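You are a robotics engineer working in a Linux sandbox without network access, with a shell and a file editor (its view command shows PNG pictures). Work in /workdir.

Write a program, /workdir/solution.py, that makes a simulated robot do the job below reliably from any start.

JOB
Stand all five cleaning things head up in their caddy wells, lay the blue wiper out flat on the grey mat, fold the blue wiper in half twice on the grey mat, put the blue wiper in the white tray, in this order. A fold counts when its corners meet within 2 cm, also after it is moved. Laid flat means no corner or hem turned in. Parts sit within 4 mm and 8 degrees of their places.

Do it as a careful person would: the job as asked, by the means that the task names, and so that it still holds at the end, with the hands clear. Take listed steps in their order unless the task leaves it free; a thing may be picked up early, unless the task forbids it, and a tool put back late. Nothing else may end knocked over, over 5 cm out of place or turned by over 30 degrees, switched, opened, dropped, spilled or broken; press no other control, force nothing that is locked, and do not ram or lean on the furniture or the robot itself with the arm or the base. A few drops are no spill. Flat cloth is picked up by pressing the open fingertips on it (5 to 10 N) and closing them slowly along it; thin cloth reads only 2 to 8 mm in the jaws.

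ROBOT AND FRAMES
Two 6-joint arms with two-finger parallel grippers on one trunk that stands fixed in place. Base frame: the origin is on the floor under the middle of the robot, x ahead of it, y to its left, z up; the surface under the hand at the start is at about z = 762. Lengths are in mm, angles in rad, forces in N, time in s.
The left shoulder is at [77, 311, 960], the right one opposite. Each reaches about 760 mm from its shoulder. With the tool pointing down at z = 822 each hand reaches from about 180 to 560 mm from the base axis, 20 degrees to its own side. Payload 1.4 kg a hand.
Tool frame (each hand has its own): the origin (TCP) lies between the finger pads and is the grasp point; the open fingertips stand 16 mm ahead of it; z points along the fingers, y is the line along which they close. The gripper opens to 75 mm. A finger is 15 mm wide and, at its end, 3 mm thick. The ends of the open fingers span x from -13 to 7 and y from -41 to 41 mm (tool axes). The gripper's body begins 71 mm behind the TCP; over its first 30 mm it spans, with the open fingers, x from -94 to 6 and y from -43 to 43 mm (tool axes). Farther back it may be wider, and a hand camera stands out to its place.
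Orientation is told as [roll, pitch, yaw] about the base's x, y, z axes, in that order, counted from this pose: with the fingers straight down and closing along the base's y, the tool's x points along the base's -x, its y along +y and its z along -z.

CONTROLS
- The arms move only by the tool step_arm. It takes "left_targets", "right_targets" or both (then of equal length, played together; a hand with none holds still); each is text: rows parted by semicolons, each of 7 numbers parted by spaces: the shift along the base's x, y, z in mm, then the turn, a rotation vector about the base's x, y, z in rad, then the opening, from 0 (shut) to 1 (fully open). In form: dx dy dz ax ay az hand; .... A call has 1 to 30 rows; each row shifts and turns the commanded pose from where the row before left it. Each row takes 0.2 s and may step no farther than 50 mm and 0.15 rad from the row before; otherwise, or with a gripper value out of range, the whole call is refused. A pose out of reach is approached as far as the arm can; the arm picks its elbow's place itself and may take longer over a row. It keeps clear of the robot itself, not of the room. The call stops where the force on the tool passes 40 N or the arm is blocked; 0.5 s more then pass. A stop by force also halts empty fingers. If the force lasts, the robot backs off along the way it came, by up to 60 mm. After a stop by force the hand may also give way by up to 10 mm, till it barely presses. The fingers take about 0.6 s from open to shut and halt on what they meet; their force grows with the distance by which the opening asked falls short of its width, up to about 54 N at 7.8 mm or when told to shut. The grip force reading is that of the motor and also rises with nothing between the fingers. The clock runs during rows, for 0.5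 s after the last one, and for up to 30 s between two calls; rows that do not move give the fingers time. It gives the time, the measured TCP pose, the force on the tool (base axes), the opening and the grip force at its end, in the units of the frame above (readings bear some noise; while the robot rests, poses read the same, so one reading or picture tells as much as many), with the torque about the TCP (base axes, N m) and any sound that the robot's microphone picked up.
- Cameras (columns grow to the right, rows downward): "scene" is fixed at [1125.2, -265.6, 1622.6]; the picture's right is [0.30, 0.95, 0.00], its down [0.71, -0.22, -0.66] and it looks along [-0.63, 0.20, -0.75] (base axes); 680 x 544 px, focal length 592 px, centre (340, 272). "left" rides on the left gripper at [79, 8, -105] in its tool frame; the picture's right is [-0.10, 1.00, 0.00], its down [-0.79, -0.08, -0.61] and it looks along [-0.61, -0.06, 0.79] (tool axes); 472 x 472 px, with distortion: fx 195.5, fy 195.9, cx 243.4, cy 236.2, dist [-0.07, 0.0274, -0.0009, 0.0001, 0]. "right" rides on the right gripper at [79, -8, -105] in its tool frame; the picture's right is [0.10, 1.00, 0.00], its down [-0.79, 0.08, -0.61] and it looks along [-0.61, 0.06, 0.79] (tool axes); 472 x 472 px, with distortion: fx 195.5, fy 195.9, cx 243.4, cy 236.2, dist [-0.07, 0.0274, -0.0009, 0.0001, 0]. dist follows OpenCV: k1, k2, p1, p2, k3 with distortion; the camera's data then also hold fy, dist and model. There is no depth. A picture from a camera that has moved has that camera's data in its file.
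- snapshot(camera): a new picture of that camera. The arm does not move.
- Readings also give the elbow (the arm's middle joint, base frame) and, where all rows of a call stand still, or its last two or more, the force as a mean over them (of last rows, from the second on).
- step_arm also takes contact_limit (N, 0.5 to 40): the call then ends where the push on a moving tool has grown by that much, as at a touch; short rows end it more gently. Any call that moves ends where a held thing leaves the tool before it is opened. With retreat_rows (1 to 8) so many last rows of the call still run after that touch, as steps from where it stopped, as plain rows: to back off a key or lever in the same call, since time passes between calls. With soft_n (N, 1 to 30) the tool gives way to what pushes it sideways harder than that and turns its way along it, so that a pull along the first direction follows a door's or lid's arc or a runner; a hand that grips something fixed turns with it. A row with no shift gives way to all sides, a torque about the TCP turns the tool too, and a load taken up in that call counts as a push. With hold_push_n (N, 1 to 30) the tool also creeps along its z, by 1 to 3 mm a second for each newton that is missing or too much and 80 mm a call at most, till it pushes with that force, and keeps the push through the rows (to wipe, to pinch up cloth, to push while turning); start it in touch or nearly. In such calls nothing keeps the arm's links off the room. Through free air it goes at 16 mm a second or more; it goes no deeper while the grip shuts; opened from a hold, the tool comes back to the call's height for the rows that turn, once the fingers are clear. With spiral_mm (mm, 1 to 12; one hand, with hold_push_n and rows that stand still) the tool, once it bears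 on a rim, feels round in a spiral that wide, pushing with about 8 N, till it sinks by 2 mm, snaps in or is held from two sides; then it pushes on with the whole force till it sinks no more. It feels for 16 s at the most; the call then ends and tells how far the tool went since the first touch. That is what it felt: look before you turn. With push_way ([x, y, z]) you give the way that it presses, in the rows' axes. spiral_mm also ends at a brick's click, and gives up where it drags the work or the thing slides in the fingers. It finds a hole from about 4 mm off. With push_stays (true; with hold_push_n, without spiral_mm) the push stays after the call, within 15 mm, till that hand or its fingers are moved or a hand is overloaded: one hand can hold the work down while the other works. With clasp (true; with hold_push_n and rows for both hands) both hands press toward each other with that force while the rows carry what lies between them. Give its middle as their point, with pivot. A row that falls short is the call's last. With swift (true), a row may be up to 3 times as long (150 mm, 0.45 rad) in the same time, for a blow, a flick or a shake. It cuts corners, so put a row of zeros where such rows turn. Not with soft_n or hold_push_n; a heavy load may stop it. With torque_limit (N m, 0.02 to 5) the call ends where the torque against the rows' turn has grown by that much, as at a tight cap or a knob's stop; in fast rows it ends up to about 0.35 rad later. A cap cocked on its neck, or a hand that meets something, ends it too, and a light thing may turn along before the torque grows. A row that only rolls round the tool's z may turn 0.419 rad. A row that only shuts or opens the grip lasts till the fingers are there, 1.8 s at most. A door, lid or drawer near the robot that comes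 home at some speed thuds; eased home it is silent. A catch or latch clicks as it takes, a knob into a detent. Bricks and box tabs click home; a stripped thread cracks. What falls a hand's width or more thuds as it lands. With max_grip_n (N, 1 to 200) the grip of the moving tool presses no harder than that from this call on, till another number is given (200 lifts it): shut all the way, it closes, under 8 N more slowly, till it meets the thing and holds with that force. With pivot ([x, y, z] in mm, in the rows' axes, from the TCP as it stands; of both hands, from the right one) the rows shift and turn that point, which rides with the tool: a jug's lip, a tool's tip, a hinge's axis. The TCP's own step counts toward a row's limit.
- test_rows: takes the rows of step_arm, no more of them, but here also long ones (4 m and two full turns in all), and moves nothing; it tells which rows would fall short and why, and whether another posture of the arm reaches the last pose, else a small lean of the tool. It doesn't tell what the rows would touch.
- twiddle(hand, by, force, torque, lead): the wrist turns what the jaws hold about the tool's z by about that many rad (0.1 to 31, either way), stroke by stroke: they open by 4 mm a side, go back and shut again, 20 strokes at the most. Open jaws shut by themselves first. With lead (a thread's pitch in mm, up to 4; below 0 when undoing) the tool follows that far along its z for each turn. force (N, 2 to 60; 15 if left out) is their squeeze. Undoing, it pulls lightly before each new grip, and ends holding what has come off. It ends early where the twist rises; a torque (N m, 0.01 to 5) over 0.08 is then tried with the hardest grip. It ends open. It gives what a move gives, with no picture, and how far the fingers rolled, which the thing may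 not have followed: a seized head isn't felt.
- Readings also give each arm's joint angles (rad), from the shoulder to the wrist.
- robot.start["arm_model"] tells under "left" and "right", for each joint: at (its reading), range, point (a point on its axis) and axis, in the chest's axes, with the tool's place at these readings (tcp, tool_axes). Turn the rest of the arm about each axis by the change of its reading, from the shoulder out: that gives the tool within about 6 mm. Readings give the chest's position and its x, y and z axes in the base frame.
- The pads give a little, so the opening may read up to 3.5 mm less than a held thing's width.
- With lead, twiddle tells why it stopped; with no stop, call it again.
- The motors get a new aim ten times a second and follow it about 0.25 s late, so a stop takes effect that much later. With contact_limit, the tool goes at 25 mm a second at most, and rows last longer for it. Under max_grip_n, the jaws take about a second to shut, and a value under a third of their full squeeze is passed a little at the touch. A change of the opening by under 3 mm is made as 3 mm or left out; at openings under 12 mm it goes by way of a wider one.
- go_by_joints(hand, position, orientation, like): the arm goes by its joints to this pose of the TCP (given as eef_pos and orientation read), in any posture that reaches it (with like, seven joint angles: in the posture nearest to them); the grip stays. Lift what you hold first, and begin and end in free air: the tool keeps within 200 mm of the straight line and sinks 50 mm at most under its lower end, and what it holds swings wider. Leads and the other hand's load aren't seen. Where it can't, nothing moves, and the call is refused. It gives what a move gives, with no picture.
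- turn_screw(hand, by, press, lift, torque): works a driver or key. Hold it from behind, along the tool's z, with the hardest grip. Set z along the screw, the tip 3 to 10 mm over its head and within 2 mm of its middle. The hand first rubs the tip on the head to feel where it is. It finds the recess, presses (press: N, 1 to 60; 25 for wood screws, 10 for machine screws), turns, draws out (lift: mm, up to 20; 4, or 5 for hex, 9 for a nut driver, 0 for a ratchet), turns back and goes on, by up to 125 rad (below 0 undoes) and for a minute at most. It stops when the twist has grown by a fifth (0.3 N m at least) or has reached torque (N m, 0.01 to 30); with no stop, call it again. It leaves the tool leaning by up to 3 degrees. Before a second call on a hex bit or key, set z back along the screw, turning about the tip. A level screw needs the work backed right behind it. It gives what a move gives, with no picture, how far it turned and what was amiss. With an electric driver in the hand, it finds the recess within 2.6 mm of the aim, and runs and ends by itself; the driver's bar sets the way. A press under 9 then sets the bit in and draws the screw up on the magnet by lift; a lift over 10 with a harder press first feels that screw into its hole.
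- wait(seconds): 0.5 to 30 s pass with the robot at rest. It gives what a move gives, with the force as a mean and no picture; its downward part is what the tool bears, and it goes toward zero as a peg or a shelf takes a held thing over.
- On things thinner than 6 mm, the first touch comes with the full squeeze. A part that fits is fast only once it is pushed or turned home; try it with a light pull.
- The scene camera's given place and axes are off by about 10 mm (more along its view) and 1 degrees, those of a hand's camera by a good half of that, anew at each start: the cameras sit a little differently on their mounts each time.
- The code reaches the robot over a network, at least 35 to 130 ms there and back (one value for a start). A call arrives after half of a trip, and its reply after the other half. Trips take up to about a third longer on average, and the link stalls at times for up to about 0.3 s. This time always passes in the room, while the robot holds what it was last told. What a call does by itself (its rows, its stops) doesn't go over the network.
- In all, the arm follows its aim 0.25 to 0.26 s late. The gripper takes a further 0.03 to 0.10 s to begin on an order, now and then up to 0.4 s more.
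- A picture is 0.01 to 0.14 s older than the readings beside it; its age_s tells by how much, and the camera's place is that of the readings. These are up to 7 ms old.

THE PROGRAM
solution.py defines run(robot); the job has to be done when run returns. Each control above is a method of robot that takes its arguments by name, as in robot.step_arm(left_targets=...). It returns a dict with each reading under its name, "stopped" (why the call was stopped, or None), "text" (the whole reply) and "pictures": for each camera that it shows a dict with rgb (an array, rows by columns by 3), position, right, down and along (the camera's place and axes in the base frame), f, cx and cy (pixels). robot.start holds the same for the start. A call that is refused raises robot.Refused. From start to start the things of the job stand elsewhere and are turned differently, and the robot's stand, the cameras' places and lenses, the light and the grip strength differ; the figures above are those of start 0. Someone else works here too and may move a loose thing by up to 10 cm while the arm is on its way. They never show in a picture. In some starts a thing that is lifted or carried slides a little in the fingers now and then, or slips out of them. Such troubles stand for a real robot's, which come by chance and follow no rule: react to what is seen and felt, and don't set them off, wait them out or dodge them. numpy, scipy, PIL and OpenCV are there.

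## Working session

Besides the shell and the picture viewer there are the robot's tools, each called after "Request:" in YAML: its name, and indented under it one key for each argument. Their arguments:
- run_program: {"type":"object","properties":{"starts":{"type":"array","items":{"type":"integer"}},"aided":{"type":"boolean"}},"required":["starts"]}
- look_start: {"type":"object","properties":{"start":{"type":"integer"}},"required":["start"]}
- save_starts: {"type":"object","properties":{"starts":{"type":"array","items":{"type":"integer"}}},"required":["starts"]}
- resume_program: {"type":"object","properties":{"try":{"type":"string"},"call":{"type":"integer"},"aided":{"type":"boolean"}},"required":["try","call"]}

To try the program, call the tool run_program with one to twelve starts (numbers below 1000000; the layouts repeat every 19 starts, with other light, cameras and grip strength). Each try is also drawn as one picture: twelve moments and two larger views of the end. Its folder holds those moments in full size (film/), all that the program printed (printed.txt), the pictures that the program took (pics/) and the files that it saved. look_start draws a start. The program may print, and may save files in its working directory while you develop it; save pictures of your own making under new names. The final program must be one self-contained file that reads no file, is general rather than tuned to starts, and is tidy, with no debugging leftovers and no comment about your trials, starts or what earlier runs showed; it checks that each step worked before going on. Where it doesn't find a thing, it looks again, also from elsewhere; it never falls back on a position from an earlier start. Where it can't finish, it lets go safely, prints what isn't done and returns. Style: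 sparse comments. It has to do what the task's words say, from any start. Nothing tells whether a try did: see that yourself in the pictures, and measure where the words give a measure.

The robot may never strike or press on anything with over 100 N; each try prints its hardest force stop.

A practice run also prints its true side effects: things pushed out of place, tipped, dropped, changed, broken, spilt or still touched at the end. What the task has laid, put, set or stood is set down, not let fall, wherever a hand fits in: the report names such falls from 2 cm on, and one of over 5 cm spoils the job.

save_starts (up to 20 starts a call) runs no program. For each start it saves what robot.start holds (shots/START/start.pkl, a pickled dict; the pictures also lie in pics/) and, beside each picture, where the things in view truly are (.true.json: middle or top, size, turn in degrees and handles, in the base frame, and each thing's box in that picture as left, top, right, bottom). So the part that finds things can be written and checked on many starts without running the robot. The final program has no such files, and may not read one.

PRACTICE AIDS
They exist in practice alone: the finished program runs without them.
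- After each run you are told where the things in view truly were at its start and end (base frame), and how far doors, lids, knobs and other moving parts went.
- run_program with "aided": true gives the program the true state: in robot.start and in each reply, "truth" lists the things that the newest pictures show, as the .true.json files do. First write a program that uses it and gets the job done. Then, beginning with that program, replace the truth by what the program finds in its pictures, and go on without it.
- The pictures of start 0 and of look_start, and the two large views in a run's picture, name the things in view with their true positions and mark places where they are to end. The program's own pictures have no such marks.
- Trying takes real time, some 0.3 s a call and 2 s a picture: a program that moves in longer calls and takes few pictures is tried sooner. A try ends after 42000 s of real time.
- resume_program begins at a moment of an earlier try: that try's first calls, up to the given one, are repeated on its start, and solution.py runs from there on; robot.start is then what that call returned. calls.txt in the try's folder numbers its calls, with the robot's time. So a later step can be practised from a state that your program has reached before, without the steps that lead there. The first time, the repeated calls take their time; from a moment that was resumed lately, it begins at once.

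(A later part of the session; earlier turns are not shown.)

```bash
cd /workdir && cat src/geom.py src/debug.py src/kin.py src/cam.py src/arm.py src/space.py
```

```text
import itertools
from collections import namedtuple

import cv2
import numpy as np
from scipy import ndimage, optimize
from scipy.spatial.transform import Rotation

X, Y, Z = np.eye(3)
TOOL_DOWN = np.diag([-1.0, 1.0, -1.0])
SIDES = ("left", "right")


def vec(*values):
    return np.array(values, float)


def norm(v):
    return float(np.linalg.norm(v))


def unit(v):
    v = np.asarray(v, float)
    return v / np.maximum(np.linalg.norm(v, axis=-1, keepdims=True), 1e-9)


def rot(rotvec):
    return cv2.Rodrigues(np.asarray(rotvec, float))[0]


def rotvec(R):
    return Rotation.from_matrix(R[:3, :3]).as_rotvec()


def wrap(angle, period=2 * np.pi):
    return (angle + period / 2) % period - period / 2


def heading(angle):
    return vec(np.cos(angle), np.sin(angle), 0)


def bearing(v):
    return float(np.arctan2(v[1], v[0]))


def pose(p=(0, 0, 0), R=None):
    T = np.eye(4)
    T[:3, 3] = p
    if R is not None:
        T[:3, :3] = R
    return T


def inv(T):
    return pose(-T[:3, :3].T @ T[:3, 3], T[:3, :3].T)


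def apply(T, points):
    return np.asarray(points, float) @ T[:3, :3].T + T[:3, 3]


def shifted(T, shift):
    return pose(T[:3, 3] + shift, T[:3, :3])


def nudged(T, twist):
    """T shifted by twist[:3] and turned about its own origin by twist[3:]."""
    return pose(T[:3, 3] + twist[:3], rot(twist[3:]) @ T[:3, :3])


def twist_between(A, B):
    return np.r_[B[:3, 3] - A[:3, 3], rotvec(B[:3, :3] @ A[:3, :3].T)]


def tool_pose(p, yaw=0.0, lean=0.0, way=0.0):
    """Fingers down, turned by yaw, then leaned so that they point toward the heading `way`."""
    return pose(p, rot(lean * np.cross(heading(way), Z)) @ rot(yaw * Z) @ TOOL_DOWN)
import pickle, os, base64, zlib
np.set_printoptions(precision=1, suppress=True, linewidth=200)
LOG = []
STATE = {}
def log(*a):
    with open("dbg.txt", "a") as f:
        print("[%.0f #%d]" % (STATE["rig"].reply.get("t", 0), STATE["rig"].robot.n) if "rig" in STATE else "", *a, file=f)
class Spy:
    def __init__(s, robot):
        s.r = robot; s.start = robot.start; s.Refused = robot.Refused; s.truth = robot.start.get("truth"); s.n = 0
    def __getattr__(s, name):
        f = getattr(s.r, name)
        def call(**k):
            r = f(**k); s.n += 1
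            if name == "snapshot": s.truth = r.get("truth")
            return r
        return call
def record(rig, view, picture):
    STATE["rig"] = rig
    view.number = rig.robot.n
    LOG.append(dict(n=rig.robot.n, cam=view.name, view=view, lens={k: v for k, v in picture.items() if k != "rgb"}, gain=rig.gains[view.name].copy(),
                    truth=rig.robot.truth, tools={s: a.pose for s, a in rig.arms.items()}, gaps={s: a.gap for s, a in rig.arms.items()},
                    joints={s: a.joints for s, a in rig.arms.items()}, t=rig.reply.get("t"), tag=STATE.get("tag")))
    for e in LOG[-12:-11]:
        if "view" in e: e["pose"] = e.pop("view").pose
def dump(rig, **more):
    out = [{**{k: v for k, v in e.items() if k != "view"}, **({"pose": e["view"].pose} if "view" in e else {})} for e in LOG]
    arms = {s: dict(error=a.error, doubt=a.doubt, mount=a.mount, tips=[t[:2] for t in a.tips], sightings=a.sightings) for s, a in rig.arms.items()}
    start = {k: v for k, v in rig.robot.start.items() if k != "pictures"}
    pickle.dump(dict(log=out, arms=arms, mat=rig.mat.pose if rig.mat else None, scene=rig.scene_pose, start=start, gains=rig.gains, **more), open("log.pkl", "wb"))
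def truth(rig, name):
    return next((t for t in rig.robot.truth or [] if name in t["name"]), None)
def checkpoint(rig, name, **more):
    """Saves what a resumed run needs."""
    st = STATE.get("start") or rig.robot.start
    start = {k: v for k, v in st.items() if k not in ("pictures", "text")}
    start["pictures"] = {c: {**p, "rgb": np.zeros((4, 4, 3), np.uint8)} for c, p in st["pictures"].items()}
    arms = {s: dict(error=a.error, doubt=a.doubt, sightings=a.sightings, tips=[t[:2] for t in a.tips], opening=a.opening, command=a.command) for s, a in rig.arms.items()}
    pickle.dump(dict(n=rig.robot.n, t=rig.reply.get('t', 0), start=start, arms=arms, mat=rig.mat.pose, scene=rig.scene_pose, gains=rig.gains, solids={n: b.pose for n, b in rig.solids.items()}, more=more), open(f"cp_{rig.robot.n:04d}_{name}.pkl", "wb"))
def restore(robot):
    Ds = [pickle.loads(zlib.decompress(base64.b64decode(r))) for r in RESUME]
    D = min(Ds, key=lambda D: sum(norm(np.array(D['start']['arm_model'][s]['tcp']) * 0 + D['arms'][s]['command'][:3, 3] - robot.start[s + '_eef_pos']) for s in SIDES) + 10 * abs(D.get('t', 0) - robot.start['t']))
    spy = Spy(robot); now = spy.start; spy.start = STATE["start"] = D["start"]; spy.n = D["n"]
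    rig = Rig(spy); STATE["rig"] = rig
    rig.mat, rig.scene_pose, rig.gains = Body(MAT, D["mat"]), D["scene"], D["gains"]
    rig.solids = {n: Body({**SHAPES, 'caddy': CADDY, 'tray': TRAY}[n], T) for n, T in D.get('solids', {}).items()}
    rig.note(now)
    for s, a in rig.arms.items():
        a.__dict__.update(D["arms"][s]); v = View(D["start"]["pictures"][s]); a.tips = [(*t, v.pixels) for t in a.tips]
    return rig, D["more"]
def fixed(rig, p):
    c = np.array(next(t for t in rig.robot.start['truth'] if t['name'] == 'grey mat')['top']); c[2] = MAT_TOP
    return apply(rig.mat.pose @ inv(pose(c)), p)
def own_corners(rig):
    t = truth(rig, 'blue wiper')
    return t and fixed(rig, np.array(t['own_corners']))
def report(w):
    t = truth(w.rig, 'blue wiper'); S = w.sheet
    if not t: return log('SURVEY area %.2f' % (S.area / SIDE ** 2), np.hstack(S.misfit(SIDE, SIDE)).round())
    c = STATE['own'] = own_corners(w.rig); d = np.linalg.norm(c[:, None] - c, axis=2); q = S.quad()
    log('SURVEY open', t['lies_open'], 'area %.2f' % (S.area / SIDE ** 2), 'misfit', np.hstack(S.misfit(SIDE, SIDE)).round(), 'quad', np.linalg.norm(q - np.roll(q, 1, 0), axis=1).round(),
        'D', d[np.triu_indices(4, 1)].round(), 'z', (c[:, 2] - MAT_TOP).round(), 'top', t['top_z'])
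def miss_of(w):
    if 'own' not in STATE: return ''
    return np.linalg.norm(w.sheet.quad()[:, None] - STATE['own'], axis=2).min(1).round()
def pairs(w, tag):
    c = own_corners(w.rig)
    if c is None: return log('PAIRS', tag, 'unseen')
    d = np.linalg.norm(c[:, None] - c, axis=2)[np.triu_indices(4, 1)]; e = np.linalg.norm((c[:, None] - c)[..., :2], axis=2)[np.triu_indices(4, 1)]
    log('PAIRS', tag, d[d < 100].round(), 'xy', e[d < 100].round(), 'rel', (c - vec(*c[0, :2], MAT_TOP)).round().astype(int).tolist())
def judge(w, what, *points):
    LOG[-1].setdefault('marks', []).extend(points)
    if 'own' in STATE:
        d = np.linalg.norm((np.array(points)[:, None] - STATE['own'])[..., :2], axis=2); log('CHOICE', what, d.argmin(1), d.min(1).round())
def why():
    if 'asked' not in STATE: return ''
    rig, paths, o = STATE['asked']; b = {a: a.balls(np.array(paths[a]) if a in paths else [a.aim], o.get('gap')) for a in rig.arms.values()}; out = []
    for a, p in paths.items():
        q = a.joints_for(np.array(p)); m = a.chain.margin(q); j = np.minimum(q - a.chain.range[:, 0] - vec(0, 0, .25, 0, .1, 0), a.chain.range[:, 1] - q)[m.argmin()].argmin()
        near = min((room(b[a], [s]).min(), n) for n, s in rig.solids.items())
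        out.append('%s reach %.2f %d/%d j%d beam %.0f room %.0f %s' % (a.side[0], m.min(), m.argmin(), len(m), j, room(b[a], []).min(), *near))
    return '; '.join(out) + ' apart %.0f' % apart(*b.values()).min()
RESUME = None
def turns(axis, angles):
    """Rotation matrices about one axis for an array of angles."""
    K = np.cross(np.eye(3), axis)
    angles = np.asarray(angles, float)[..., None, None]
    return np.eye(3) + np.sin(angles) * K + (1 - np.cos(angles)) * (K @ K)


class Chain:
    """Kinematics of an arm with a base turn, three parallel joints and two crossing wrist joints."""

    JOINTS = [0, 1, 3, 4, 5, 6]

    def __init__(self, start, side):
        model = start["arm_model"][side]
        chest = pose(start["chest position"])
        pick = lambda key: np.array(model[key], float)[self.JOINTS]
        self.at, self.range = pick("at"), pick("range")
        self.point, self.axis = apply(chest, pick("point")), unit(pick("axis"))
        R = Rotation.from_matrix(np.array(model["tool_axes"], float).T).as_matrix()
        self.tool = chest @ pose(model["tcp"], R)
        self.base = self.point[0]
        self.outward = np.cross(self.axis[1], Z)
        wrist = self.point[4] + self.axis[4] * ((self.point[5] - self.point[4]) @ self.axis[4])
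        self.wrist = apply(inv(self.tool), wrist)
        self.links = self.in_plane(np.array([*self.point[1:4], wrist]))

    def in_plane(self, points):
        """Height plus i times reach: a turn of the parallel joints is then a complex factor."""
        return points[..., 2] + 1j * ((points - self.base) @ self.outward)

    def frames(self, q):
        """Tool pose, joint points and joint axes for joint angles (..., 6)."""
        q = np.asarray(q, float)
        R, t = np.broadcast_to(np.eye(3), q.shape[:-1] + (3, 3)), np.zeros(3)
        points, axes = [], []
        for j in range(6):
            points.append(R @ self.point[j] + t)
            axes.append(R @ self.axis[j])
            R = R @ turns(self.axis[j], q[..., j] - self.at[j])
            t = points[j] - R @ self.point[j]
        T = np.zeros(q.shape[:-1] + (4, 4))
        T[..., :3, :3], T[..., :3, 3], T[..., 3, 3] = R, t, 1
        return T @ self.tool, np.stack(points, -2), np.stack(axes, -2)

    def forward(self, q):
        return self.frames(q)[0]

    def inverse(self, T):
        """Joint angles (elbow up) for tool poses (..., 4, 4); beyond its reach the elbow's is far out of range."""
        R = T[..., :3, :3]
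        wrist = R @ self.wrist + T[..., :3, 3] - self.base
        swing = wrap(np.arctan2(wrist[..., 1], wrist[..., 0]) - bearing(self.outward))
        M = turns(Z, -swing) @ R @ self.tool[:3, :3].T
        across, fifth, sixth = self.axis[1], self.axis[4], self.axis[5]
        aim = M @ sixth
        slope, level = across @ np.cross(fifth, sixth), across @ sixth
        sway = np.arcsin(np.clip(aim @ across * np.sign(slope), -1, 1)) - np.arctan(level / slope)
        flat = lambda v: v[..., 2] + 1j * (v @ self.outward)
        pitch = np.angle(flat(aim) / flat(turns(fifth, sway) @ sixth))
        spun = np.swapaxes(turns(across, pitch) @ turns(fifth, sway), -1, -2) @ M @ fifth
        roll = np.arctan2(spun @ np.cross(sixth, fifth), spun @ fifth)
        upper, fore, last = np.diff(self.links)
        span = (wrist[..., 2] + self.base[2] + 1j * np.hypot(wrist[..., 0], wrist[..., 1])
                - last * np.exp(1j * pitch) - self.links[0])
        cosine = (np.abs(span) ** 2 - abs(upper) ** 2 - abs(fore) ** 2) / (2 * abs(upper) * abs(fore))
        elbow = np.arccos(np.clip(cosine, -1, 1)) - np.angle(fore / upper)
        shoulder = np.angle(span / (upper + fore * np.exp(1j * elbow)))
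        q = self.at + np.stack([swing * self.axis[0, 2], shoulder, elbow - np.clip(cosine - 1, 0, 0.2) * 5,
                                pitch - shoulder - elbow, sway, roll], -1)
        middle = self.range.mean(1)
        return middle + wrap(q - middle)

    def margin(self, q):
        """How far the joints are from their ends; a nearly straight elbow counts as one."""
        low = self.range[:, 0] + vec(0, 0, 0.25, 0, 0.1, 0)
        high = self.range[:, 1] - vec(0, 0, 0, 0, 0.1, 0)
        return np.minimum(q - low, high - q).min(-1)

    def loads(self, q):
        """Rough gravity torques on the joints, N m."""
        T, points, axes = self.frames(q)
        hand = T[..., :3, :3] @ vec(-45, 0, -90) + T[..., :3, 3]
        centres = np.concatenate([(points[..., 1:5, :] + points[..., 2:6, :]) / 2, hand[..., None, :]], -2)
        weights = vec(11.8, 8.8, 4.4, 3.9, 6.9) * (np.arange(1, 6) >= np.arange(6)[:, None])
        moments = weights @ centres - weights.sum(1)[:, None] * points
        return (np.cross(moments, -Z) * axes).sum(-1) / 1000
# Ranges of log(red / green), log(blue / green) and brightness, where the mat reads (140, 140, 140).
COLOURS = {
    "mat": ((-0.08, 0.10), (-0.07, 0.07), (80, 215)),
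    "table": ((-1.6, -0.13), (-0.25, 0.03), (12, 170)),
    "wiper": ((-0.85, -0.15), (0.14, 0.50), (28, 255)),
    "slate": ((-0.22, 0.00), (0.10, 0.32), (50, 215)),
    "white": ((-0.13, 0.12), (-0.10, 0.08), (70, 260)),
    "tray": ((-0.06, 0.12), (-0.09, 0.06), (95, 260)),
    "frosted": ((-0.15, 0.15), (-0.10, 0.08), (45, 220)),
    "black": ((-0.10, 0.25), (-0.08, 0.22), (5, 95)),
    "green": ((-1.8, -0.35), (-0.9, -0.33), (25, 170)),
    "orange": ((0.25, 1.3), (-1.9, -0.35), (55, 260)),
    "yellow": ((-0.03, 0.20), (-2.2, -0.50), (70, 260)),
    "blue": ((-2.6, -0.45), (0.28, 1.0), (35, 260)),
    "bristle": ((0.08, 0.28), (-0.50, -0.16), (50, 235)),
}


def likeness(rgb, colour):
    red, green, blue = (rgb[..., k] + 6.0 for k in range(3))
    value = np.maximum(np.maximum(red, green), blue) - 6.0
    soft = 0.035 + 1.2 / green
    (r0, r1), (b0, b1), (v0, v1) = COLOURS[colour]
    r, b = np.log(red / green), np.log(blue / green)
    out = (np.maximum(np.maximum(r0 - r, r - r1), 0) ** 2 + np.maximum(np.maximum(b0 - b, b - b1), 0) ** 2) / soft ** 2
    out += (np.maximum(v0 - value, 0) / (0.15 * v0)) ** 2 + (np.maximum(value - v1, 0) / (0.1 * v1)) ** 2
    return np.exp(-0.5 * out)


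class View:
    """A colour-balanced picture with its lens and the camera's pose."""

    def __init__(self, picture, gain=(1.06, 1.0, 1.0)):
        self.raw = np.asarray(picture["rgb"])
        self.height, self.width = self.raw.shape[:2]
        axes = np.array([picture[k] for k in ("right", "down", "along")], float).T
        self.told = pose(picture["position"], Rotation.from_matrix(axes).as_matrix())
        self.pose, self.spread = self.told, None
        self.focal = vec(picture["f"], picture.get("fy", picture["f"]))
        self.centre = vec(picture["cx"], picture["cy"]) - 0.5
        self.dist = np.array(picture.get("dist", [0] * 5), float)
        self.image = cv2.GaussianBlur(self.raw.astype(np.float32), (0, 0), 0.6) * np.float32(gain)
        self.covered = np.zeros((self.height, self.width), np.float32)
        self.maps = {}

    @property
    def eye(self):
        return self.pose[:3, 3]

    def distort(self, x, y):
        k1, k2, p1, p2, k3 = self.dist
        r2 = np.minimum(x * x + y * y, 5.0)
        gain = 1 + r2 * (k1 + r2 * (k2 + r2 * k3))
        return (x * gain + 2 * p1 * x * y + p2 * (r2 + 2 * x * x),
                y * gain + p1 * (r2 + 2 * y * y) + 2 * p2 * x * y)

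    def pixels(self, local):
        depth = np.maximum(local[..., 2], 0.01)
        bent = self.distort(local[..., 0] / depth, local[..., 1] / depth)
        return np.stack(bent, -1) * self.focal + self.centre

    def project(self, points):
        return self.pixels(apply(inv(self.pose), points))

    def rays(self, pixels):
        seen = (np.asarray(pixels, float) - self.centre) / self.focal
        flat = seen.copy()
        for _ in range(12):
            flat += 0.8 * (seen - np.stack(self.distort(flat[..., 0], flat[..., 1]), -1))
        return unit(np.concatenate([flat, np.ones_like(flat[..., :1])], -1)) @ self.pose[:3, :3].T

    def on_level(self, pixels, z):
        rays = self.rays(pixels)
        return self.eye + rays * (z - self.eye[2]) / np.minimum(rays[..., 2:], -1e-3)

    def sample(self, pixels, image=None):
        image = self.image if image is None else image
        shape = np.shape(pixels)[:-1]
        flat = np.clip(np.reshape(pixels, (-1, 2)), -10, 2000)
        padded = np.zeros(((len(flat) // 512 + 1) * 512, 2), np.float32)
        padded[:len(flat)] = flat
        got = cv2.remap(image, padded.reshape(-1, 512, 2), None, cv2.INTER_LINEAR, borderMode=cv2.BORDER_REPLICATE)
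        return got.reshape(len(padded), -1)[:len(flat)].reshape(shape + image.shape[2:])

    def shows(self, pixels, border=3):
        inside = ((pixels[..., 0] > border) & (pixels[..., 0] < self.width - 1 - border)
                  & (pixels[..., 1] > border) & (pixels[..., 1] < self.height - 1 - border))
        return inside & (self.sample(pixels, self.covered) < 0.5)

    def map(self, colour):
        if colour not in self.maps:
            self.maps[colour] = likeness(self.image, colour).astype(np.float32)
        return self.maps[colour]

    def evidence(self, points, colour):
        """How much the picture shows this colour at these places, and which of them it shows at all."""
        pixels = self.project(points)
        shown = self.shows(pixels)
        return self.sample(pixels, self.map(colour)) * shown, shown

    def cover(self, corners):
        """Marks what a convex solid with these corners hides."""
        local = apply(inv(self.pose), corners)
        pairs = np.triu_indices(len(local), 1)
        local = np.concatenate([local[pairs[0]] * f + local[pairs[1]] * (1 - f) for f in np.linspace(0, 1, 5)])
        local = local[local[:, 2] > 0.3 * np.linalg.norm(local, axis=1)]
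        if len(local) > 2:
            hull = cv2.convexHull(np.round(self.pixels(local)).astype(np.int32))
            cv2.fillConvexPoly(self.covered, hull, 1.0)

    def cover_balls(self, centres, radii):
        for local, radius in zip(apply(inv(self.pose), centres), radii):
            if local[2] > 0.3 * norm(local):
                size = self.focal[0] * (radius + 6) * norm(local) / local[2] ** 2
                cv2.circle(self.covered, tuple(int(round(v)) for v in self.pixels(local)), int(size) + 1, 1.0, -1)
FINGERTIP, TIP = vec(5.1, 39.1, 16.0), vec(2, 0, 15)
# A finger is a triangular plate. Along the tool's z: its far edge and its half thickness.
FINGER = [(13.5, -9, 2), (8, -13, 2.5), (1, -19, 3.2), (-7, -26, 4.2), (-16, -35, 5.6), (-27, -48, 7.7),
          (-40, -66, 10.2), (-58, -94, 13.5)]


def hand_balls(gap):
    """Balls (x, y, z, radius) that fill the hand, in the tool frame."""
    balls = [(x, way * (gap / 2 + r), z, r) for z, edge, r in FINGER for way in (-1, 1)
             for x in np.linspace(edge + r, 7 - r, 5)]
    balls += [(x, y, -87, 18) for x in (-82, -57, -32, -8) for y in (-28, 0, 28)]
    balls += [(-44, 0, z, 31) for z in (-110, -140, -170, -200)]
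    return np.array(balls + [(5, 0, -123, 7), (25, 0, -123, 7), (45, 0, -123, 7), (81, 0, -121, 23)], float)


def finger_corners(gap, way):
    """Corners of a solid a little larger than one finger, in the tool frame."""
    sections = [(17.5, -6, 2)] + FINGER
    return np.array([(x, way * (gap / 2 + y), z) for z, edge, r in sections for x in (edge - 1, 9) for y in (-2, 2 * r + 2)])


class Arm:
    """One arm, with a model of how its true pose departs from the readings, learned from its camera."""

    # Joint offsets, base shift and turn, camera shift and turn, sag, play.
    USUAL = np.r_[np.zeros(10), np.radians(-0.6), np.zeros(7), np.radians([0.05, 0.08, 0.4, 0.21, 0.17])]
    DOUBT = np.r_[np.radians([0.5, 0.5, 0.8, 4, 3, 4]), 18, 10, 4, np.radians([0.25, 0.6, 1.2]),
                  4, 4, 9, np.radians([0.45] * 3), np.radians([0.03, 0.06, 0.2, 0.15, 0.12])]
    STIFFNESS = vec(80, 80, 80, 10, 10, 10)

    def __init__(self, start, side):
        self.side, self.sign = side, 1 if side == "left" else -1
        self.chain = Chain(start, side)
        self.error, self.doubt = self.USUAL.copy(), np.diag(self.DOUBT ** 2)
        self.sightings, self.tips = [], []
        self.opening = 1.0
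        self.take(start)
        self.command = self.reading
        self.mount = inv(self.reading) @ View(start["pictures"][side]).told
        self.calibrate()

    def take(self, reply):
        get = lambda key: np.array(reply[f"{self.side}_{key}"], float)
        self.reading = pose(get("eef_pos"), Rotation.from_euler("xyz", get("orientation")).as_matrix() @ TOOL_DOWN)
        self.joints = self.chain.inverse(self.reading)
        self.force, self.gap, self.squeeze = get("contact_force"), float(get("finger_gap")), float(get("finger_force"))

    def slack(self, q, error):
        loads = self.chain.loads(q)
        slack = error[:6] + loads * np.r_[0, error[18:21], 0, 0]
        return slack + np.tanh(loads * 10) * np.r_[0, 0, 0, error[21:23], 0]

    def footing(self, error):
        return nudged(pose(self.chain.base), error[6:12]) @ pose(-self.chain.base)

    def tool_at(self, q, error=None):
        error = self.error if error is None else error
        return self.footing(error) @ self.chain.forward(q + self.slack(q, error))

    def true_mount(self, error=None):
        return self.mount @ nudged(np.eye(4), (self.error if error is None else error)[12:18])

    def joints_for(self, T):
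        q = self.chain.inverse(inv(self.footing(self.error)) @ T)
        return q - self.slack(q - self.slack(q, self.error), self.error)

    def pushing(self, T, force):
        """The aim at which the soft joints make the tool, held up at T, push with this force."""
        q = self.joints_for(T)
        tool, points, axes = self.chain.frames(q)
        torques = (np.cross(apply(tool, TIP) - points, force) * axes).sum(1) / 1000
        return self.tool_at(q + torques / self.STIFFNESS)

    def reaches(self, T, margin=0.04):
        return self.chain.margin(self.joints_for(np.asarray(T))) > margin

    def balls(self, T, gap=None):
        """Centres and radii of balls that fill the hand and the arm at tool poses T."""
        hand = hand_balls(self.gap if gap is None else gap)
        T = np.asarray(T)
        points = self.chain.frames(self.joints_for(T))[1]
        links = [points[..., j, :] * (1 - f) + points[..., j + 1, :] * f for j in (1, 2) for f in (0.2, 0.4, 0.6, 0.8, 1)]
        links = np.stack(links + [points[..., 4, :], points[..., 0, :]], -2) + self.error[6:9]
        centres = hand[:, :3] @ np.swapaxes(T[..., :3, :3], -1, -2) + T[..., None, :3, 3]
        return np.concatenate([centres, links], -2), np.r_[hand[:, 3], [44] * 10, 60, 50]

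    @property
    def pose(self):
        return self.tool_at(self.joints)

    @property
    def aim(self):
        return self.tool_at(self.chain.inverse(self.command))

    @property
    def tip(self):
        return apply(self.pose, TIP)

    def camera_spread(self, q):
        camera = lambda error: self.tool_at(q, error) @ self.true_mount(error)
        now = camera(self.error)
        J = np.array([twist_between(now, camera(self.error + step)) for step in np.diag(self.DOUBT) * 0.01]).T
        J /= self.DOUBT * 0.01
        return J @ self.doubt @ J.T + spread_of(0.7, 0.15)

    def add_sighting(self, view, q):
        noise = spread_of(0.4, 0.1)
        values, vectors = np.linalg.eigh(view.info @ np.linalg.inv(np.eye(6) + noise @ view.info))
        self.sightings.append((q, view.pose, (vectors * np.sqrt(np.maximum(values, 0))).T))

    def add_fingertips(self, view):
        """Measures the points of the open fingers where they stand against the mat."""
        for way in (-1, 1):
            point = FINGERTIP * vec(1, way, 1)
            u, v = np.round(view.pixels(apply(inv(self.true_mount()), point))).astype(int)
            patch = view.image[v - 24:v + 25, u - 22:u + 23].mean(2)
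            dark = cv2.resize(patch, None, fx=4, fy=4, interpolation=cv2.INTER_CUBIC) < 0.68 * np.median(patch[:8])
            rows = np.flatnonzero(dark.any(1))
            if len(rows) and 8 < rows[0] < 170 and np.median(view.map("mat")[v - 24:v + 4, u - 22:u + 23]) > 0.7:
                columns = np.nonzero(dark[rows[0]:rows[0] + 8])[1]
                if np.ptp(columns) < 32:
                    apex = (vec(columns.mean(), rows[0] - 0.5) + 0.5) / 4 - 0.5 + (u - 22, v - 24)
                    self.tips.append((point, apex, view.pixels))

    def calibrate(self):
        # In the middle of its field the grasp point is read nearly right, however the hand is tilted.
        middle = tool_pose((400, 280 * self.sign, 850))
        blank = (self.chain.inverse(middle), np.eye(4), np.zeros((6, 6)))
        q, seen, roots = (np.array(column) for column in zip(blank, *self.sightings))

        def misses(scaled):
            error = self.USUAL + scaled * self.DOUBT
            mount, tools = self.true_mount(error), self.tool_at(q, error)
            cameras = tools @ mount
            turn = Rotation.from_matrix(cameras[:, :3, :3] @ seen[:, :3, :3].transpose(0, 2, 1)).as_rotvec()
            twist = np.c_[cameras[:, :3, 3] - seen[:, :3, 3], turn]
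            tips = [(pixels(apply(inv(mount), point)) - apex) / 0.6 for point, apex, pixels in self.tips]
            return np.r_[(roots @ twist[..., None]).ravel(), np.ravel(tips), (tools[0] - middle)[:3, 3] / 6, scaled]

        first = (self.error - self.USUAL) / self.DOUBT
        fit = optimize.least_squares(misses, first, loss="soft_l1", f_scale=2.5, max_nfev=15)
        self.error = self.USUAL + fit.x * self.DOUBT
        self.doubt = np.linalg.inv(fit.jac.T @ fit.jac + 0.1 * np.eye(len(first))) * np.outer(self.DOUBT, self.DOUBT)
def apart(first, second):
    """Least distance between two arms' balls, for each of their poses."""
    (a, ra), (b, rb) = ((centres[..., radii > 3.5, :], radii[radii > 3.5]) for centres, radii in (first, second))
    squares = (a ** 2).sum(-1)[..., None] + (b ** 2).sum(-1)[..., None, :] - 2 * a @ np.swapaxes(b, -1, -2)
    return (np.sqrt(np.maximum(squares, 0)) - ra[:, None] - rb).min((-1, -2))


def room(balls, solids):
    """Least distance of the balls from the robot's trunk and these bodies, for each pose."""
    centres, radii = balls
    gaps = [(BEAM.gap(centres[..., :-12, :]) - radii[:-12]).min(-1) - 8, BEAM.gap(centres[..., -13, :]) - 48]
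    for solid in solids:
        near = np.linalg.norm(centres - solid.pose[:3, 3], axis=-1) < radii + solid.shape.length + solid.shape.radius + 40
        gap = np.full(near.shape, 200.0)
        gap[near] = solid.gap(centres[near])
        gaps.append((gap - radii).min(-1))
    return np.min(gaps, 0)


def level(v):
    return np.asarray(v) * vec(1, 1, 0)


def tip_of(T):
    return T[..., :3, :3] @ TIP + T[..., :3, 3]


def at_tip(tip, R):
    """Tool poses of orientation R that have the fingertips at this point."""
    place = tip - R[..., :3, :3] @ TIP
    T = np.zeros(place.shape[:-1] + (4, 4))
    T[..., :3, :3], T[..., :3, 3], T[..., 3, 3] = R[..., :3, :3], place, 1
    return T


def leaned(arm, path, square=False, margin=0.1):
    """The poses, leaned outward no more than the arm's reach asks; if square, only about the line of the fingertips."""
    path = np.reshape(path, (-1, 4, 4))
    tips = tip_of(path)
    axes = -path[:, :3, 1] if square else np.cross(unit(level(tips - arm.chain.base)), Z)

    def by(leans):
        turned = Rotation.from_rotvec((axes * leans[..., None]).reshape(-1, 3)).as_matrix()
        return at_tip(tips, turned.reshape(leans.shape + (3, 3)) @ path[:, :3, :3])

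    leans = np.arange(0, 1.5, 0.05)
    margins = arm.chain.margin(arm.joints_for(by(np.tile(leans[:, None], len(path)))))
    least = leans[(np.minimum(margins, margin) - leans[:, None] * 1e-3).argmax(0)]
    if len(path) > 2:
        least[:-1] = ndimage.uniform_filter1d(ndimage.maximum_filter1d(least, 3), 3)[:-1]
    return by(least)
```

```bash
cd /workdir && cat src/rig.py src/models.py src/sheet.py
```

```text
class Trouble(Exception):
    """Something that the current step can't cope with."""


def between(A, B, count):
    twist = twist_between(A, B)
    return [nudged(A, twist * (k + 1) / count) for k in range(count)]


def steps_for(A, B, speed):
    twist = twist_between(A, B)
    return max(1, int(np.ceil(max(norm(twist[:3]) / speed, norm(twist[3:]) * 335 / speed))))


def find_square(view, colour, half, z):
    """Pose of the level rectangle of this colour that stands out best from the table, with its score."""
    cell, best = 6.0, (-1.0, None)
    ticks = np.arange(-150, 151) * cell
    for yaw in np.radians(np.arange(-45, 45, 5)):
        frame = pose((450, 0, z), rot(yaw * Z))
        points = apply(frame, np.stack(np.meshgrid(ticks, ticks, [0], indexing="ij"), -1)[:, :, 0])
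        own, table = (view.evidence(points, name)[0] for name in (colour, "table"))
        inner, outer = (tuple(np.round(2 * (np.array(half)[::-1] + more) / cell).astype(int) | 1) for more in (-3, 20))
        total = lambda image, size: cv2.boxFilter(image, -1, size, normalize=False, borderType=cv2.BORDER_CONSTANT)
        ring = (total(table - own, outer) - total(table - own, inner)) / (np.prod(outer) - np.prod(inner))
        score = (total(own - table, inner) / np.prod(inner) + ring) / 2
        at = np.unravel_index(score.argmax(), score.shape)
        if score[at] > best[0]:
            best = (float(score[at]), pose(points[at], frame[:3, :3]))
    return best


class Rig:
    """The robot: motion in true poses, and pictures with true camera poses."""

    def __init__(self, robot):
        self.robot = robot
        self.arms = {side: Arm(robot.start, side) for side in SIDES}
        self.left, self.right = self.arms["left"], self.arms["right"]
        self.gains = {camera: vec(1.06, 1, 1) for camera in ("scene", *SIDES)}
        self.scene_pose = self.mat = None
        self.solids = {}
        self.reply = robot.start

    def other(self, arm):
        return self.right if arm is self.left else self.left

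    def note(self, reply):
        self.reply = reply
        for arm in self.arms.values():
            arm.take(reply)

    def wait(self, seconds):
        self.note(self.robot.wait(seconds=seconds))

    def play(self, paths, openings=None, **options):
        """Plays one row for each true pose; False if the robot stopped or fell short."""
        count = max(len(path) for path in paths.values())
        commands, grips = {}, {}
        for arm, path in paths.items():
            path = np.array(list(path) + [path[-1]] * (count - len(path)))
            joints = arm.joints_for(path)
            if (arm.chain.margin(joints) < min(-0.03, arm.chain.margin(arm.joints) - 0.03)).any():
                raise Trouble(f"a move lies beyond the {arm.side} arm's reach")
            commands[arm] = arm.chain.forward(joints)
            grips[arm] = np.broadcast_to((openings or {}).get(arm, arm.opening), count)
        rows = {arm: [] for arm in paths}
        for k in range(count):
            before = {arm: commands[arm][k - 1] if k else arm.command for arm in paths}
            parts = max(steps_for(before[arm], commands[arm][k], 147 if options.get("swift") else 49) for arm in paths)
            for arm in paths:
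                twist = twist_between(before[arm], commands[arm][k]) / parts
                twist[np.abs(twist) < vec(*[0.02] * 3, *[1e-4] * 3)] = 0
                rows[arm] += [np.r_[twist, grips[arm][k]]] * parts
        for first in range(0, len(rows[arm]), 30):
            batch = {arm: rows[arm][first:first + 30] for arm in paths}
            text = {arm.side + "_targets": ";".join(" ".join(f"{v:.5f}" for v in row) for row in batch[arm]) for arm in paths}
            self.note(self.robot.step_arm(**text, **options))
            stopped = self.reply["stopped"] or any("out of reach" in key for key in self.reply)
            for arm in paths:
                arm.opening = batch[arm][-1][6]
                for row in batch[arm]:
                    arm.command = nudged(arm.command, row[:6])
                if stopped or "hold_push_n" in options or "soft_n" in options:
                    arm.command = arm.reading
                if stopped and np.ptp(grips[arm]):
                    arm.opening = min(1.0, arm.gap / 75)
            if stopped:
                log("stopped", self.reply["stopped"], [self.reply[key] for key in self.reply if "out of reach" in key])  #DBG
                return False
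        return True

    def plan(self, goals, speed=40, starts=None):
        """Straight moves, together, through one pose or a list of poses for each arm."""
        stops = {arm: [starts[arm] if starts else arm.aim, *np.reshape(goal, (-1, 4, 4))] for arm, goal in goals.items()}
        paths = {arm: [] for arm in goals}
        for k in range(1, len(next(iter(stops.values())))):
            count = max(steps_for(way[k - 1], way[k], speed) for way in stops.values())
            for arm, way in stops.items():
                paths[arm] += between(way[k - 1], way[k], count)
        return paths

    def move(self, goals, speed=40, openings=None, **options):
        return self.play(self.plan(goals, speed), openings, **options)

    def clearance(self, paths, gap=None, skip=()):
        """For each row, the least distance of the moving arms from the things, the trunk and each other."""
        solids = [body for name, body in self.solids.items() if name not in skip]
        balls = {arm: arm.balls(paths[arm], gap) if arm in paths else arm.balls([arm.aim]) for arm in self.arms.values()}
        return np.min([apart(*balls.values()) - 10] + [room(balls[arm], solids) for arm in paths], 0)

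    def allows(self, paths, margin=6, **options):
        STATE["asked"] = (self, paths, options)  #DBG
        return all(arm.reaches(path, 0.02).all() for arm, path in paths.items()) and self.clearance(paths, **options).min() > margin

    def travel(self, arm, goal, opening=None):
        """Swings the arm to a pose, over or round what is in the way."""
        if arm.tip[2] < TABLE + 35:
            self.play({arm: leaned(arm, between(arm.aim, shifted(arm.aim, 60 * Z), 3))})
        start, gap = arm.aim, max(arm.gap, 75 * (opening or 0))
        lowest = lambda path: np.min((lambda centres, radii: centres[..., 2] - radii)(*arm.balls(path, gap)), -1)
        floor = min(TABLE + 80, lowest([start, goal]).min() - 3)
        ends = self.clearance({arm: [start, goal]}, gap)
        if ends[1] < -4:
            raise Trouble(f"there is no room for the {arm.side} arm")
        raised = lambda T, z, aside=0: leaned(arm, shifted(T, vec(0, aside * arm.sign, max(0, z - T[2, 3]))))[0]
        ways = [[]] + [[raised(start, z, aside), raised(goal, z, aside)] for aside in (0, 70) for z in (860, 920, 980, 1040)]
        ways += [[raised(start, z), self.rest_pose(arm), raised(goal, z)] for z in (920, 1020)]
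        for margin in (min(25, ends.min() - 3), min(8, ends.min() - 5)):
            for way in ways:
                stops = [start, *way, goal]
                path = np.concatenate([self.joint_path(arm, a, b) for a, b in zip(stops, stops[1:])])
                if self.allows({arm: path}, margin, gap=gap) and lowest(path).min() > floor:
                    if self.play({arm: path}, None if opening is None else {arm: opening}):
                        return
                    raise Trouble(f"the {arm.side} arm was stopped on its way")
        raise Trouble(f"there is no free way for the {arm.side} arm")

    def settle(self, goals, within=1.2, tries=3):
        """Aims beyond the goals by what the joints' friction holds the tools back."""
        for _ in range(tries):
            misses = {arm: level(tip_of(goal) - arm.tip) for arm, goal in goals.items()}
            aims = {arm: [shifted(arm.aim, miss)] for arm, miss in misses.items() if within < norm(miss) < 15}
            if not aims:
                break
            self.play(aims)

    def joint_path(self, arm, start, goal, speed=42):
        first, last = arm.joints_for(np.array([start, goal]))
        rough = arm.tool_at(np.linspace(first, last, 7))
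        count = max(steps_for(a, b, speed / 6) for a, b in zip(rough, rough[1:]))
        return arm.tool_at(np.linspace(first, last, count + 1)[1:])

    def grip(self, openings, rows=1, **options):
        still = {arm: [arm.aim] * rows for arm in openings}
        ramps = {arm: np.linspace(arm.opening, value, rows + 1)[1:] for arm, value in openings.items()}
        return self.play(still, ramps, **options)

    def look(self, camera, picture=None):
        picture = picture or self.robot.snapshot(camera=camera)["pictures"][camera]
        view = View(picture, self.gains[camera])
        view.name = camera
        if camera in self.arms:
            arm = self.arms[camera]
            view.pose = arm.pose @ arm.true_mount()
            for way in (-1, 1):
                view.cover(apply(arm.pose, finger_corners(arm.gap, way)))
        elif self.scene_pose is not None:
            view.pose = self.scene_pose
        for arm in self.arms.values():
            if arm.side != camera and self.scene_pose is not None:
                view.cover_balls(*arm.balls(arm.pose))
        record(self, view, picture)  #DBG
        return view

    def balance(self, view):
        ticks = np.linspace(-0.9, 0.9, 25)
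        points = apply(self.mat.pose, np.stack(np.meshgrid(*np.outer(MAT_HALF, ticks), [0]), -1).reshape(-1, 3))
        pixels = view.project(points)
        colours = view.sample(pixels[view.shows(pixels)])
        colours = colours[likeness(colours, "white") > 0.1]
        if len(colours) > 40:
            grey = np.median(colours, 0)
            self.gains[view.name] = self.gains[view.name] * (140 if view.name == "scene" else grey[1]) / grey

    def find_mat(self):
        """Finds the mat, which then is the landmark for all cameras."""
        view = self.look("scene")
        score, place = find_square(view, "white", MAT_HALF, MAT_TOP)
        self.mat = Body(MAT, place, spread_of((15, 15, 0.01), (0.001, 0.001, 4)))
        self.balance(view)
        view = self.look("scene")
        view.spread = spread_of(10, 0.7)
        align([view], [self.mat], (14, 8, 4, 2, 2))
        self.mat.spread, self.scene_pose = None, view.pose
        return score > 0.3 and self.mat.share > 0.5

    def learn(self, arm):
        """Takes a picture with the hand's camera and improves the arm's model from the mat in it."""
        view = self.look(arm.side)
        self.register(arm, view)
        return view

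    def register(self, arm, view):
        view.spread = arm.camera_spread(arm.joints)
        doubt = np.sqrt(np.diag(view.spread))
        reach = min(40, 3 + 2 * doubt[:3].max() + 450 * doubt[3:].max())
        told = view.pose
        if not arm.sightings:
            view.pose = shifted(told, self.mat.pose[:3, 3] - find_square(view, "white", MAT_HALF, MAT_TOP)[1][:3, 3])
        first = view.pose
        for wider in (1, 2.5):
            view.pose, view.spread = first, view.spread * wider ** 2
            align([view], [self.mat], [r for r in (40, 28, 18, 12, 8, 5) if r <= 1.4 * reach * wider] + [3, 2, 2])
            if self.mat.share > 0.45:
                break
        view.spread = None
        log("register", arm.side, "reach %.0f found %.0f share %.2f" % (reach, self.mat.found, self.mat.share),  #DBG
            twist_between(told, view.pose) * vec(1, 1, 1, 57.3, 57.3, 57.3))  #DBG
        if self.mat.found < 50 or self.mat.share < 0.45:
            view.pose = told
            return False
        if not self.left.sightings + self.right.sightings:
            # The hand knows its place better than the scene camera knows the mat's.
            shift = (arm.reading - view.pose @ inv(arm.mount))[:3, 3] * vec(1, 1, 0)
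            view.pose, self.mat.pose, self.scene_pose = (shifted(T, shift) for T in (view.pose, self.mat.pose, self.scene_pose))
        arm.add_sighting(view, arm.joints)
        arm.calibrate()
        return True

    def calibrate(self, arm):
        """Shows the mat to the hand's camera from several postures."""
        centre, side = self.mat.pose[:3, 3], arm.sign
        looks = [(-20, 20, 235, 0.0, 0.15, 0.0), (10, 110, 200, -0.9, 0.3, -0.6), (30, -40, 180, 0.7, 0.35, 0.0),
                 (110, 90, 190, -1.5, 0.55, 0.0), (-70, 120, 170, -0.5, 0.5, -1.6), (-60, 10, 240, 0.2, 0.55, 0.2),
                 (-40, 170, 230, -1.3, 0.3, 1.0), (230, 30, 155, -0.3, 0.45, -0.3)]
        for x, y, z, yaw, lean, way in looks:
            place = centre + vec(x, y * side, z)
            place[0] = max(place[0], 350)
            for back in range(0, 300, 15):
                goal = tool_pose(place - back * unit((place - arm.chain.base) * vec(1, 1, 0)), yaw * side, lean, way * side)
                if arm.reaches(goal, 0.08):
                    self.play({arm: self.joint_path(arm, arm.aim, goal)}, {arm: 1.0})
                    self.wait(0.5)
                    view = self.look(arm.side)
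                    if self.register(arm, view):
                        if len(arm.sightings) == 1:
                            self.balance(view)
                        arm.add_fingertips(view)
                    break
        if len(arm.sightings) < 3:
            raise Trouble(f"the {arm.side} hand's camera could not be calibrated on the mat")
        arm.calibrate()

    def rest_pose(self, arm):
        return tool_pose((270, 440 * arm.sign, 1010), 0.5 * arm.sign, 0.15, 0.6 * arm.sign)

    def park(self, *arms):
        for arm in arms or sorted(self.arms.values(), key=lambda arm: arm.tip[0]):
            if norm(twist_between(arm.aim, self.rest_pose(arm))) > 5:
                self.travel(arm, self.rest_pose(arm))
TABLE, MAT_TOP = 760.0, 761.2
MAT_HALF = vec(195.3, 200.3)
CADDY_HALF, CADDY_TOP = (106.0, 29.0), 34.2
# Each well's place along the caddy and its half size.
WELLS = {"alcohol dispenser": (-76.0, 22.5), "swab tube": (-24.0, 15.5), "flux pen": (14.0, 7.9),
         "board brush": (48.0, (10.7, 6.7)), "gel bottle": (86.0, 11.7)}
SHAPES = {
    "alcohol dispenser": Shape([(0, 34.7, 22.2, 22.2, "white"), (34.7, 60.3, 22, 22, "green"),
                                (60.3, 64, 22.2, 22.2, "white"), (64, 72, 22.2, 15, "white"),
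                                (72, 86, 14, 14, None), (86, 92, 15, 18, None)]),
    "swab tube": Shape([(0, 35, 15, 15, "frosted"), (35, 67.8, 15.2, 15.2, "orange"), (67.8, 71, 15, 15, None),
                        (71, 85, 15.5, 15.5, "orange")]),
    "flux pen": Shape([(0.5, 88.3, 7.5, 7.5, "yellow"), (88.3, 119, 7.5, 6.7, "black")]),
    "board brush": Shape([(0, 98, (10, 5), (10, 5), "black"), (98, 109.5, (10, 5), (10, 5), None),
                          (109.5, 128, (9.3, 5), (9.3, 5), "bristle")]),
    "gel bottle": Shape([(0, 32.7, 11, 11, "blue"), (32.7, 54.9, 11.3, 11.3, "white"), (54.9, 62.7, 11, 8.3, "blue"),
                         (62.7, 73.2, 6.7, 6.7, "white"), (73.2, 88, 3, 2, None)]),
}


def mat_shape():
    shape = Shape([(-2, 0, MAT_HALF, MAT_HALF, None)], step=9, beside="table")
    shape.add_rim(shape.ring(MAT_HALF, 0), "mat")
    return shape


def caddy_shape():
    shape = Shape([(0, CADDY_TOP, CADDY_HALF, CADDY_HALF, None)], step=4)
    shape.add_rim(shape.ring(CADDY_HALF, CADDY_TOP), "slate")
    for place, half in WELLS.values():
        shape.add_rim(Shape([(0, 1, half, half, None)]).ring(half, CADDY_TOP) + place * X, "slate", hole=True)
    return shape


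MAT, CADDY = mat_shape(), caddy_shape()
TRAY = Shape([(0, 25, (109, 109), (110, 110), "tray")], step=8, hollow=Shape([(-50, 80, (102, 102), (102, 102), None)]))
BEAM = Body(Shape([(0, 62, (160, 434), (160, 434), None)]), pose((0, 0, 794)))
def crossing(first, second):
    """Where two level lines, each a point and a direction, meet."""
    (p, u), (q, v) = first, second
    sine = np.cross(u, v)[2]
    return p + u * np.cross(q - p, v)[2] / (sine if abs(sine) > 1e-3 else 1e-3)


def line_through(points):
    ux, uy, x, y = cv2.fitLine(np.float32(points[:, :2]), cv2.DIST_HUBER, 2.0, 0.01, 0.01).ravel()
    return vec(x, y, MAT_TOP), vec(ux, uy, 0)


Corner = namedtuple("Corner", "index point inward angle")


class Sheet:
    """The wiper's outline as seen from above, pieced together from pictures."""

    CELL = 2.0
    GRID = np.stack(np.meshgrid(np.arange(140, 900, CELL), np.arange(-720, 520, CELL), [MAT_TOP], indexing="ij"), -1)[:, :, 0]

    def __init__(self, view, solids=(), z=MAT_TOP):
        self.z = z
        self.blue = view.evidence(self.GRID + (z + 1.5 - MAT_TOP) * Z, "wiper")[0]
        for solid in solids:
            self.blue[solid.gap(self.GRID + 5 * Z) < 5] = 0
        self.trace()

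    def refine(self, view, centre, radius=90):
        """Takes a part of the outline from a closer picture; what stands up is cut back by both pictures."""
        near = np.linalg.norm((self.GRID - centre)[..., :2], axis=-1) < radius
        blue, shown = view.evidence(self.GRID[near] + (self.z + 1.5 - MAT_TOP) * Z, "wiper")
        if shown[self.blue[near] > 0.5].any() and blue[shown & (self.blue[near] > 0.5)].mean() < 0.4:
            raise Trouble("the blue wiper isn't where it was seen")
        self.blue[near] = np.where(shown, np.minimum(blue, ndimage.maximum_filter(self.blue, 9)[near]), self.blue[near])
        self.trace()

    def trace(self):
        mask = cv2.morphologyEx(np.uint8(self.blue > 0.55), cv2.MORPH_OPEN, np.ones((2, 2), np.uint8), anchor=(0, 0))
        mask = np.roll(mask, (1, 1), (0, 1))
        contour = max(cv2.findContours(mask, cv2.RETR_EXTERNAL, cv2.CHAIN_APPROX_NONE)[0], key=cv2.contourArea, default=None)
        if contour is None or cv2.contourArea(contour) * self.CELL ** 2 < 4000:
            raise Trouble("the blue wiper isn't in sight")
        ring = ndimage.gaussian_filter1d(self.GRID[contour[:, 0, 1], contour[:, 0, 0]], 1.0, axis=0, mode="wrap")
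        twice = np.cross(ring, np.roll(ring, -1, 0))[:, 2].sum()
        ring = np.concatenate([ring, ring[:1]])[::1 if twice > 0 else -1]
        run = np.r_[0, np.cumsum(np.linalg.norm(np.diff(ring, axis=0), axis=1))]
        self.ring = np.stack([np.interp(np.arange(0, run[-1], self.CELL), run, ring[:, k]) for k in range(3)], 1)
        self.area = abs(twice) / 2 + run[-1] * self.CELL / 2
        self.box = np.c_[cv2.boxPoints(cv2.minAreaRect(np.float32(self.ring[:, :2]))), np.full(4, MAT_TOP)]
        self.middle = self.box.mean(0)
        self.corners = self.find_corners()

    def stretch(self, first, last):
        return self.ring[np.arange(first, first + (last - first) % len(self.ring) + 1) % len(self.ring)]

    def find_corners(self):
        before, after = (unit(np.roll(self.ring, k, 0) - self.ring) for k in (12, -12))
        angles = np.arctan2(np.cross(after, before)[:, 2], (after * before).sum(1)) % (2 * np.pi)
        corners = []
        for k in np.flatnonzero((angles == ndimage.minimum_filter1d(angles, 21, mode="wrap")) & (angles < 2.5)):
            point = crossing(line_through(self.stretch(k - 14, k - 3)), line_through(self.stretch(k + 3, k + 14)))
            corners.append(Corner(k, point if norm(point - self.ring[k]) < 7 else self.ring[k], unit(before[k] + after[k]), angles[k]))
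        return corners

    def corner_near(self, point):
        return min(self.corners, key=lambda corner: norm(corner.point - point) + 15 * corner.angle)

    def edge_point(self, point, out):
        """The outermost place of the outline on a line through the point."""
        aside = np.abs(np.cross(self.ring - point, out)[:, 2])
        reach = ((self.ring - point) @ out)[aside < max(6, aside.min() + 1)]
        return point + out * np.median(reach[reach > reach.max() - 8])

    def quad(self):
        """The corners at which the outline's sides would meet: near right, far right, far left, near left."""
        corners = self.box[np.argsort([bearing(corner - self.middle) for corner in self.box])]
        for reach in (40, 20):
            lines = []
            for a, b in zip(corners, np.roll(corners, -1, 0)):
                along, across = (self.ring - a) @ (b - a) / norm(b - a) ** 2, np.cross(self.ring - a, unit(b - a))[:, 2]
                side = self.ring[(np.abs(along - 0.5) < 0.42) & (np.abs(across) < reach)]
                lines.append(line_through(side) if len(side) > 20 else (a, unit(b - a)))
            corners = np.array([crossing(lines[k - 1], lines[k]) for k in range(4)])
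        return corners

    def misfit(self, length, width):
        """By how many mm the outline departs from a rectangle: in its sides' lengths, in their course, and at each corner."""
        corners = self.quad()
        ends = np.roll(corners, -1, 0)
        sides = np.linalg.norm(ends - corners, axis=1)
        size = min(np.abs(sides - np.tile(pair, 2)).max() for pair in ((length, width), (width, length)))
        gaps = np.linalg.norm(self.ring[:, None] - corners, axis=2)
        strays = np.abs([np.cross(self.ring - a, unit(b - a))[:, 2] for a, b in zip(corners, ends)]).min(0)
        return float(size), float(strays[gaps.min(1) > 30].max()), gaps.min(0)
```

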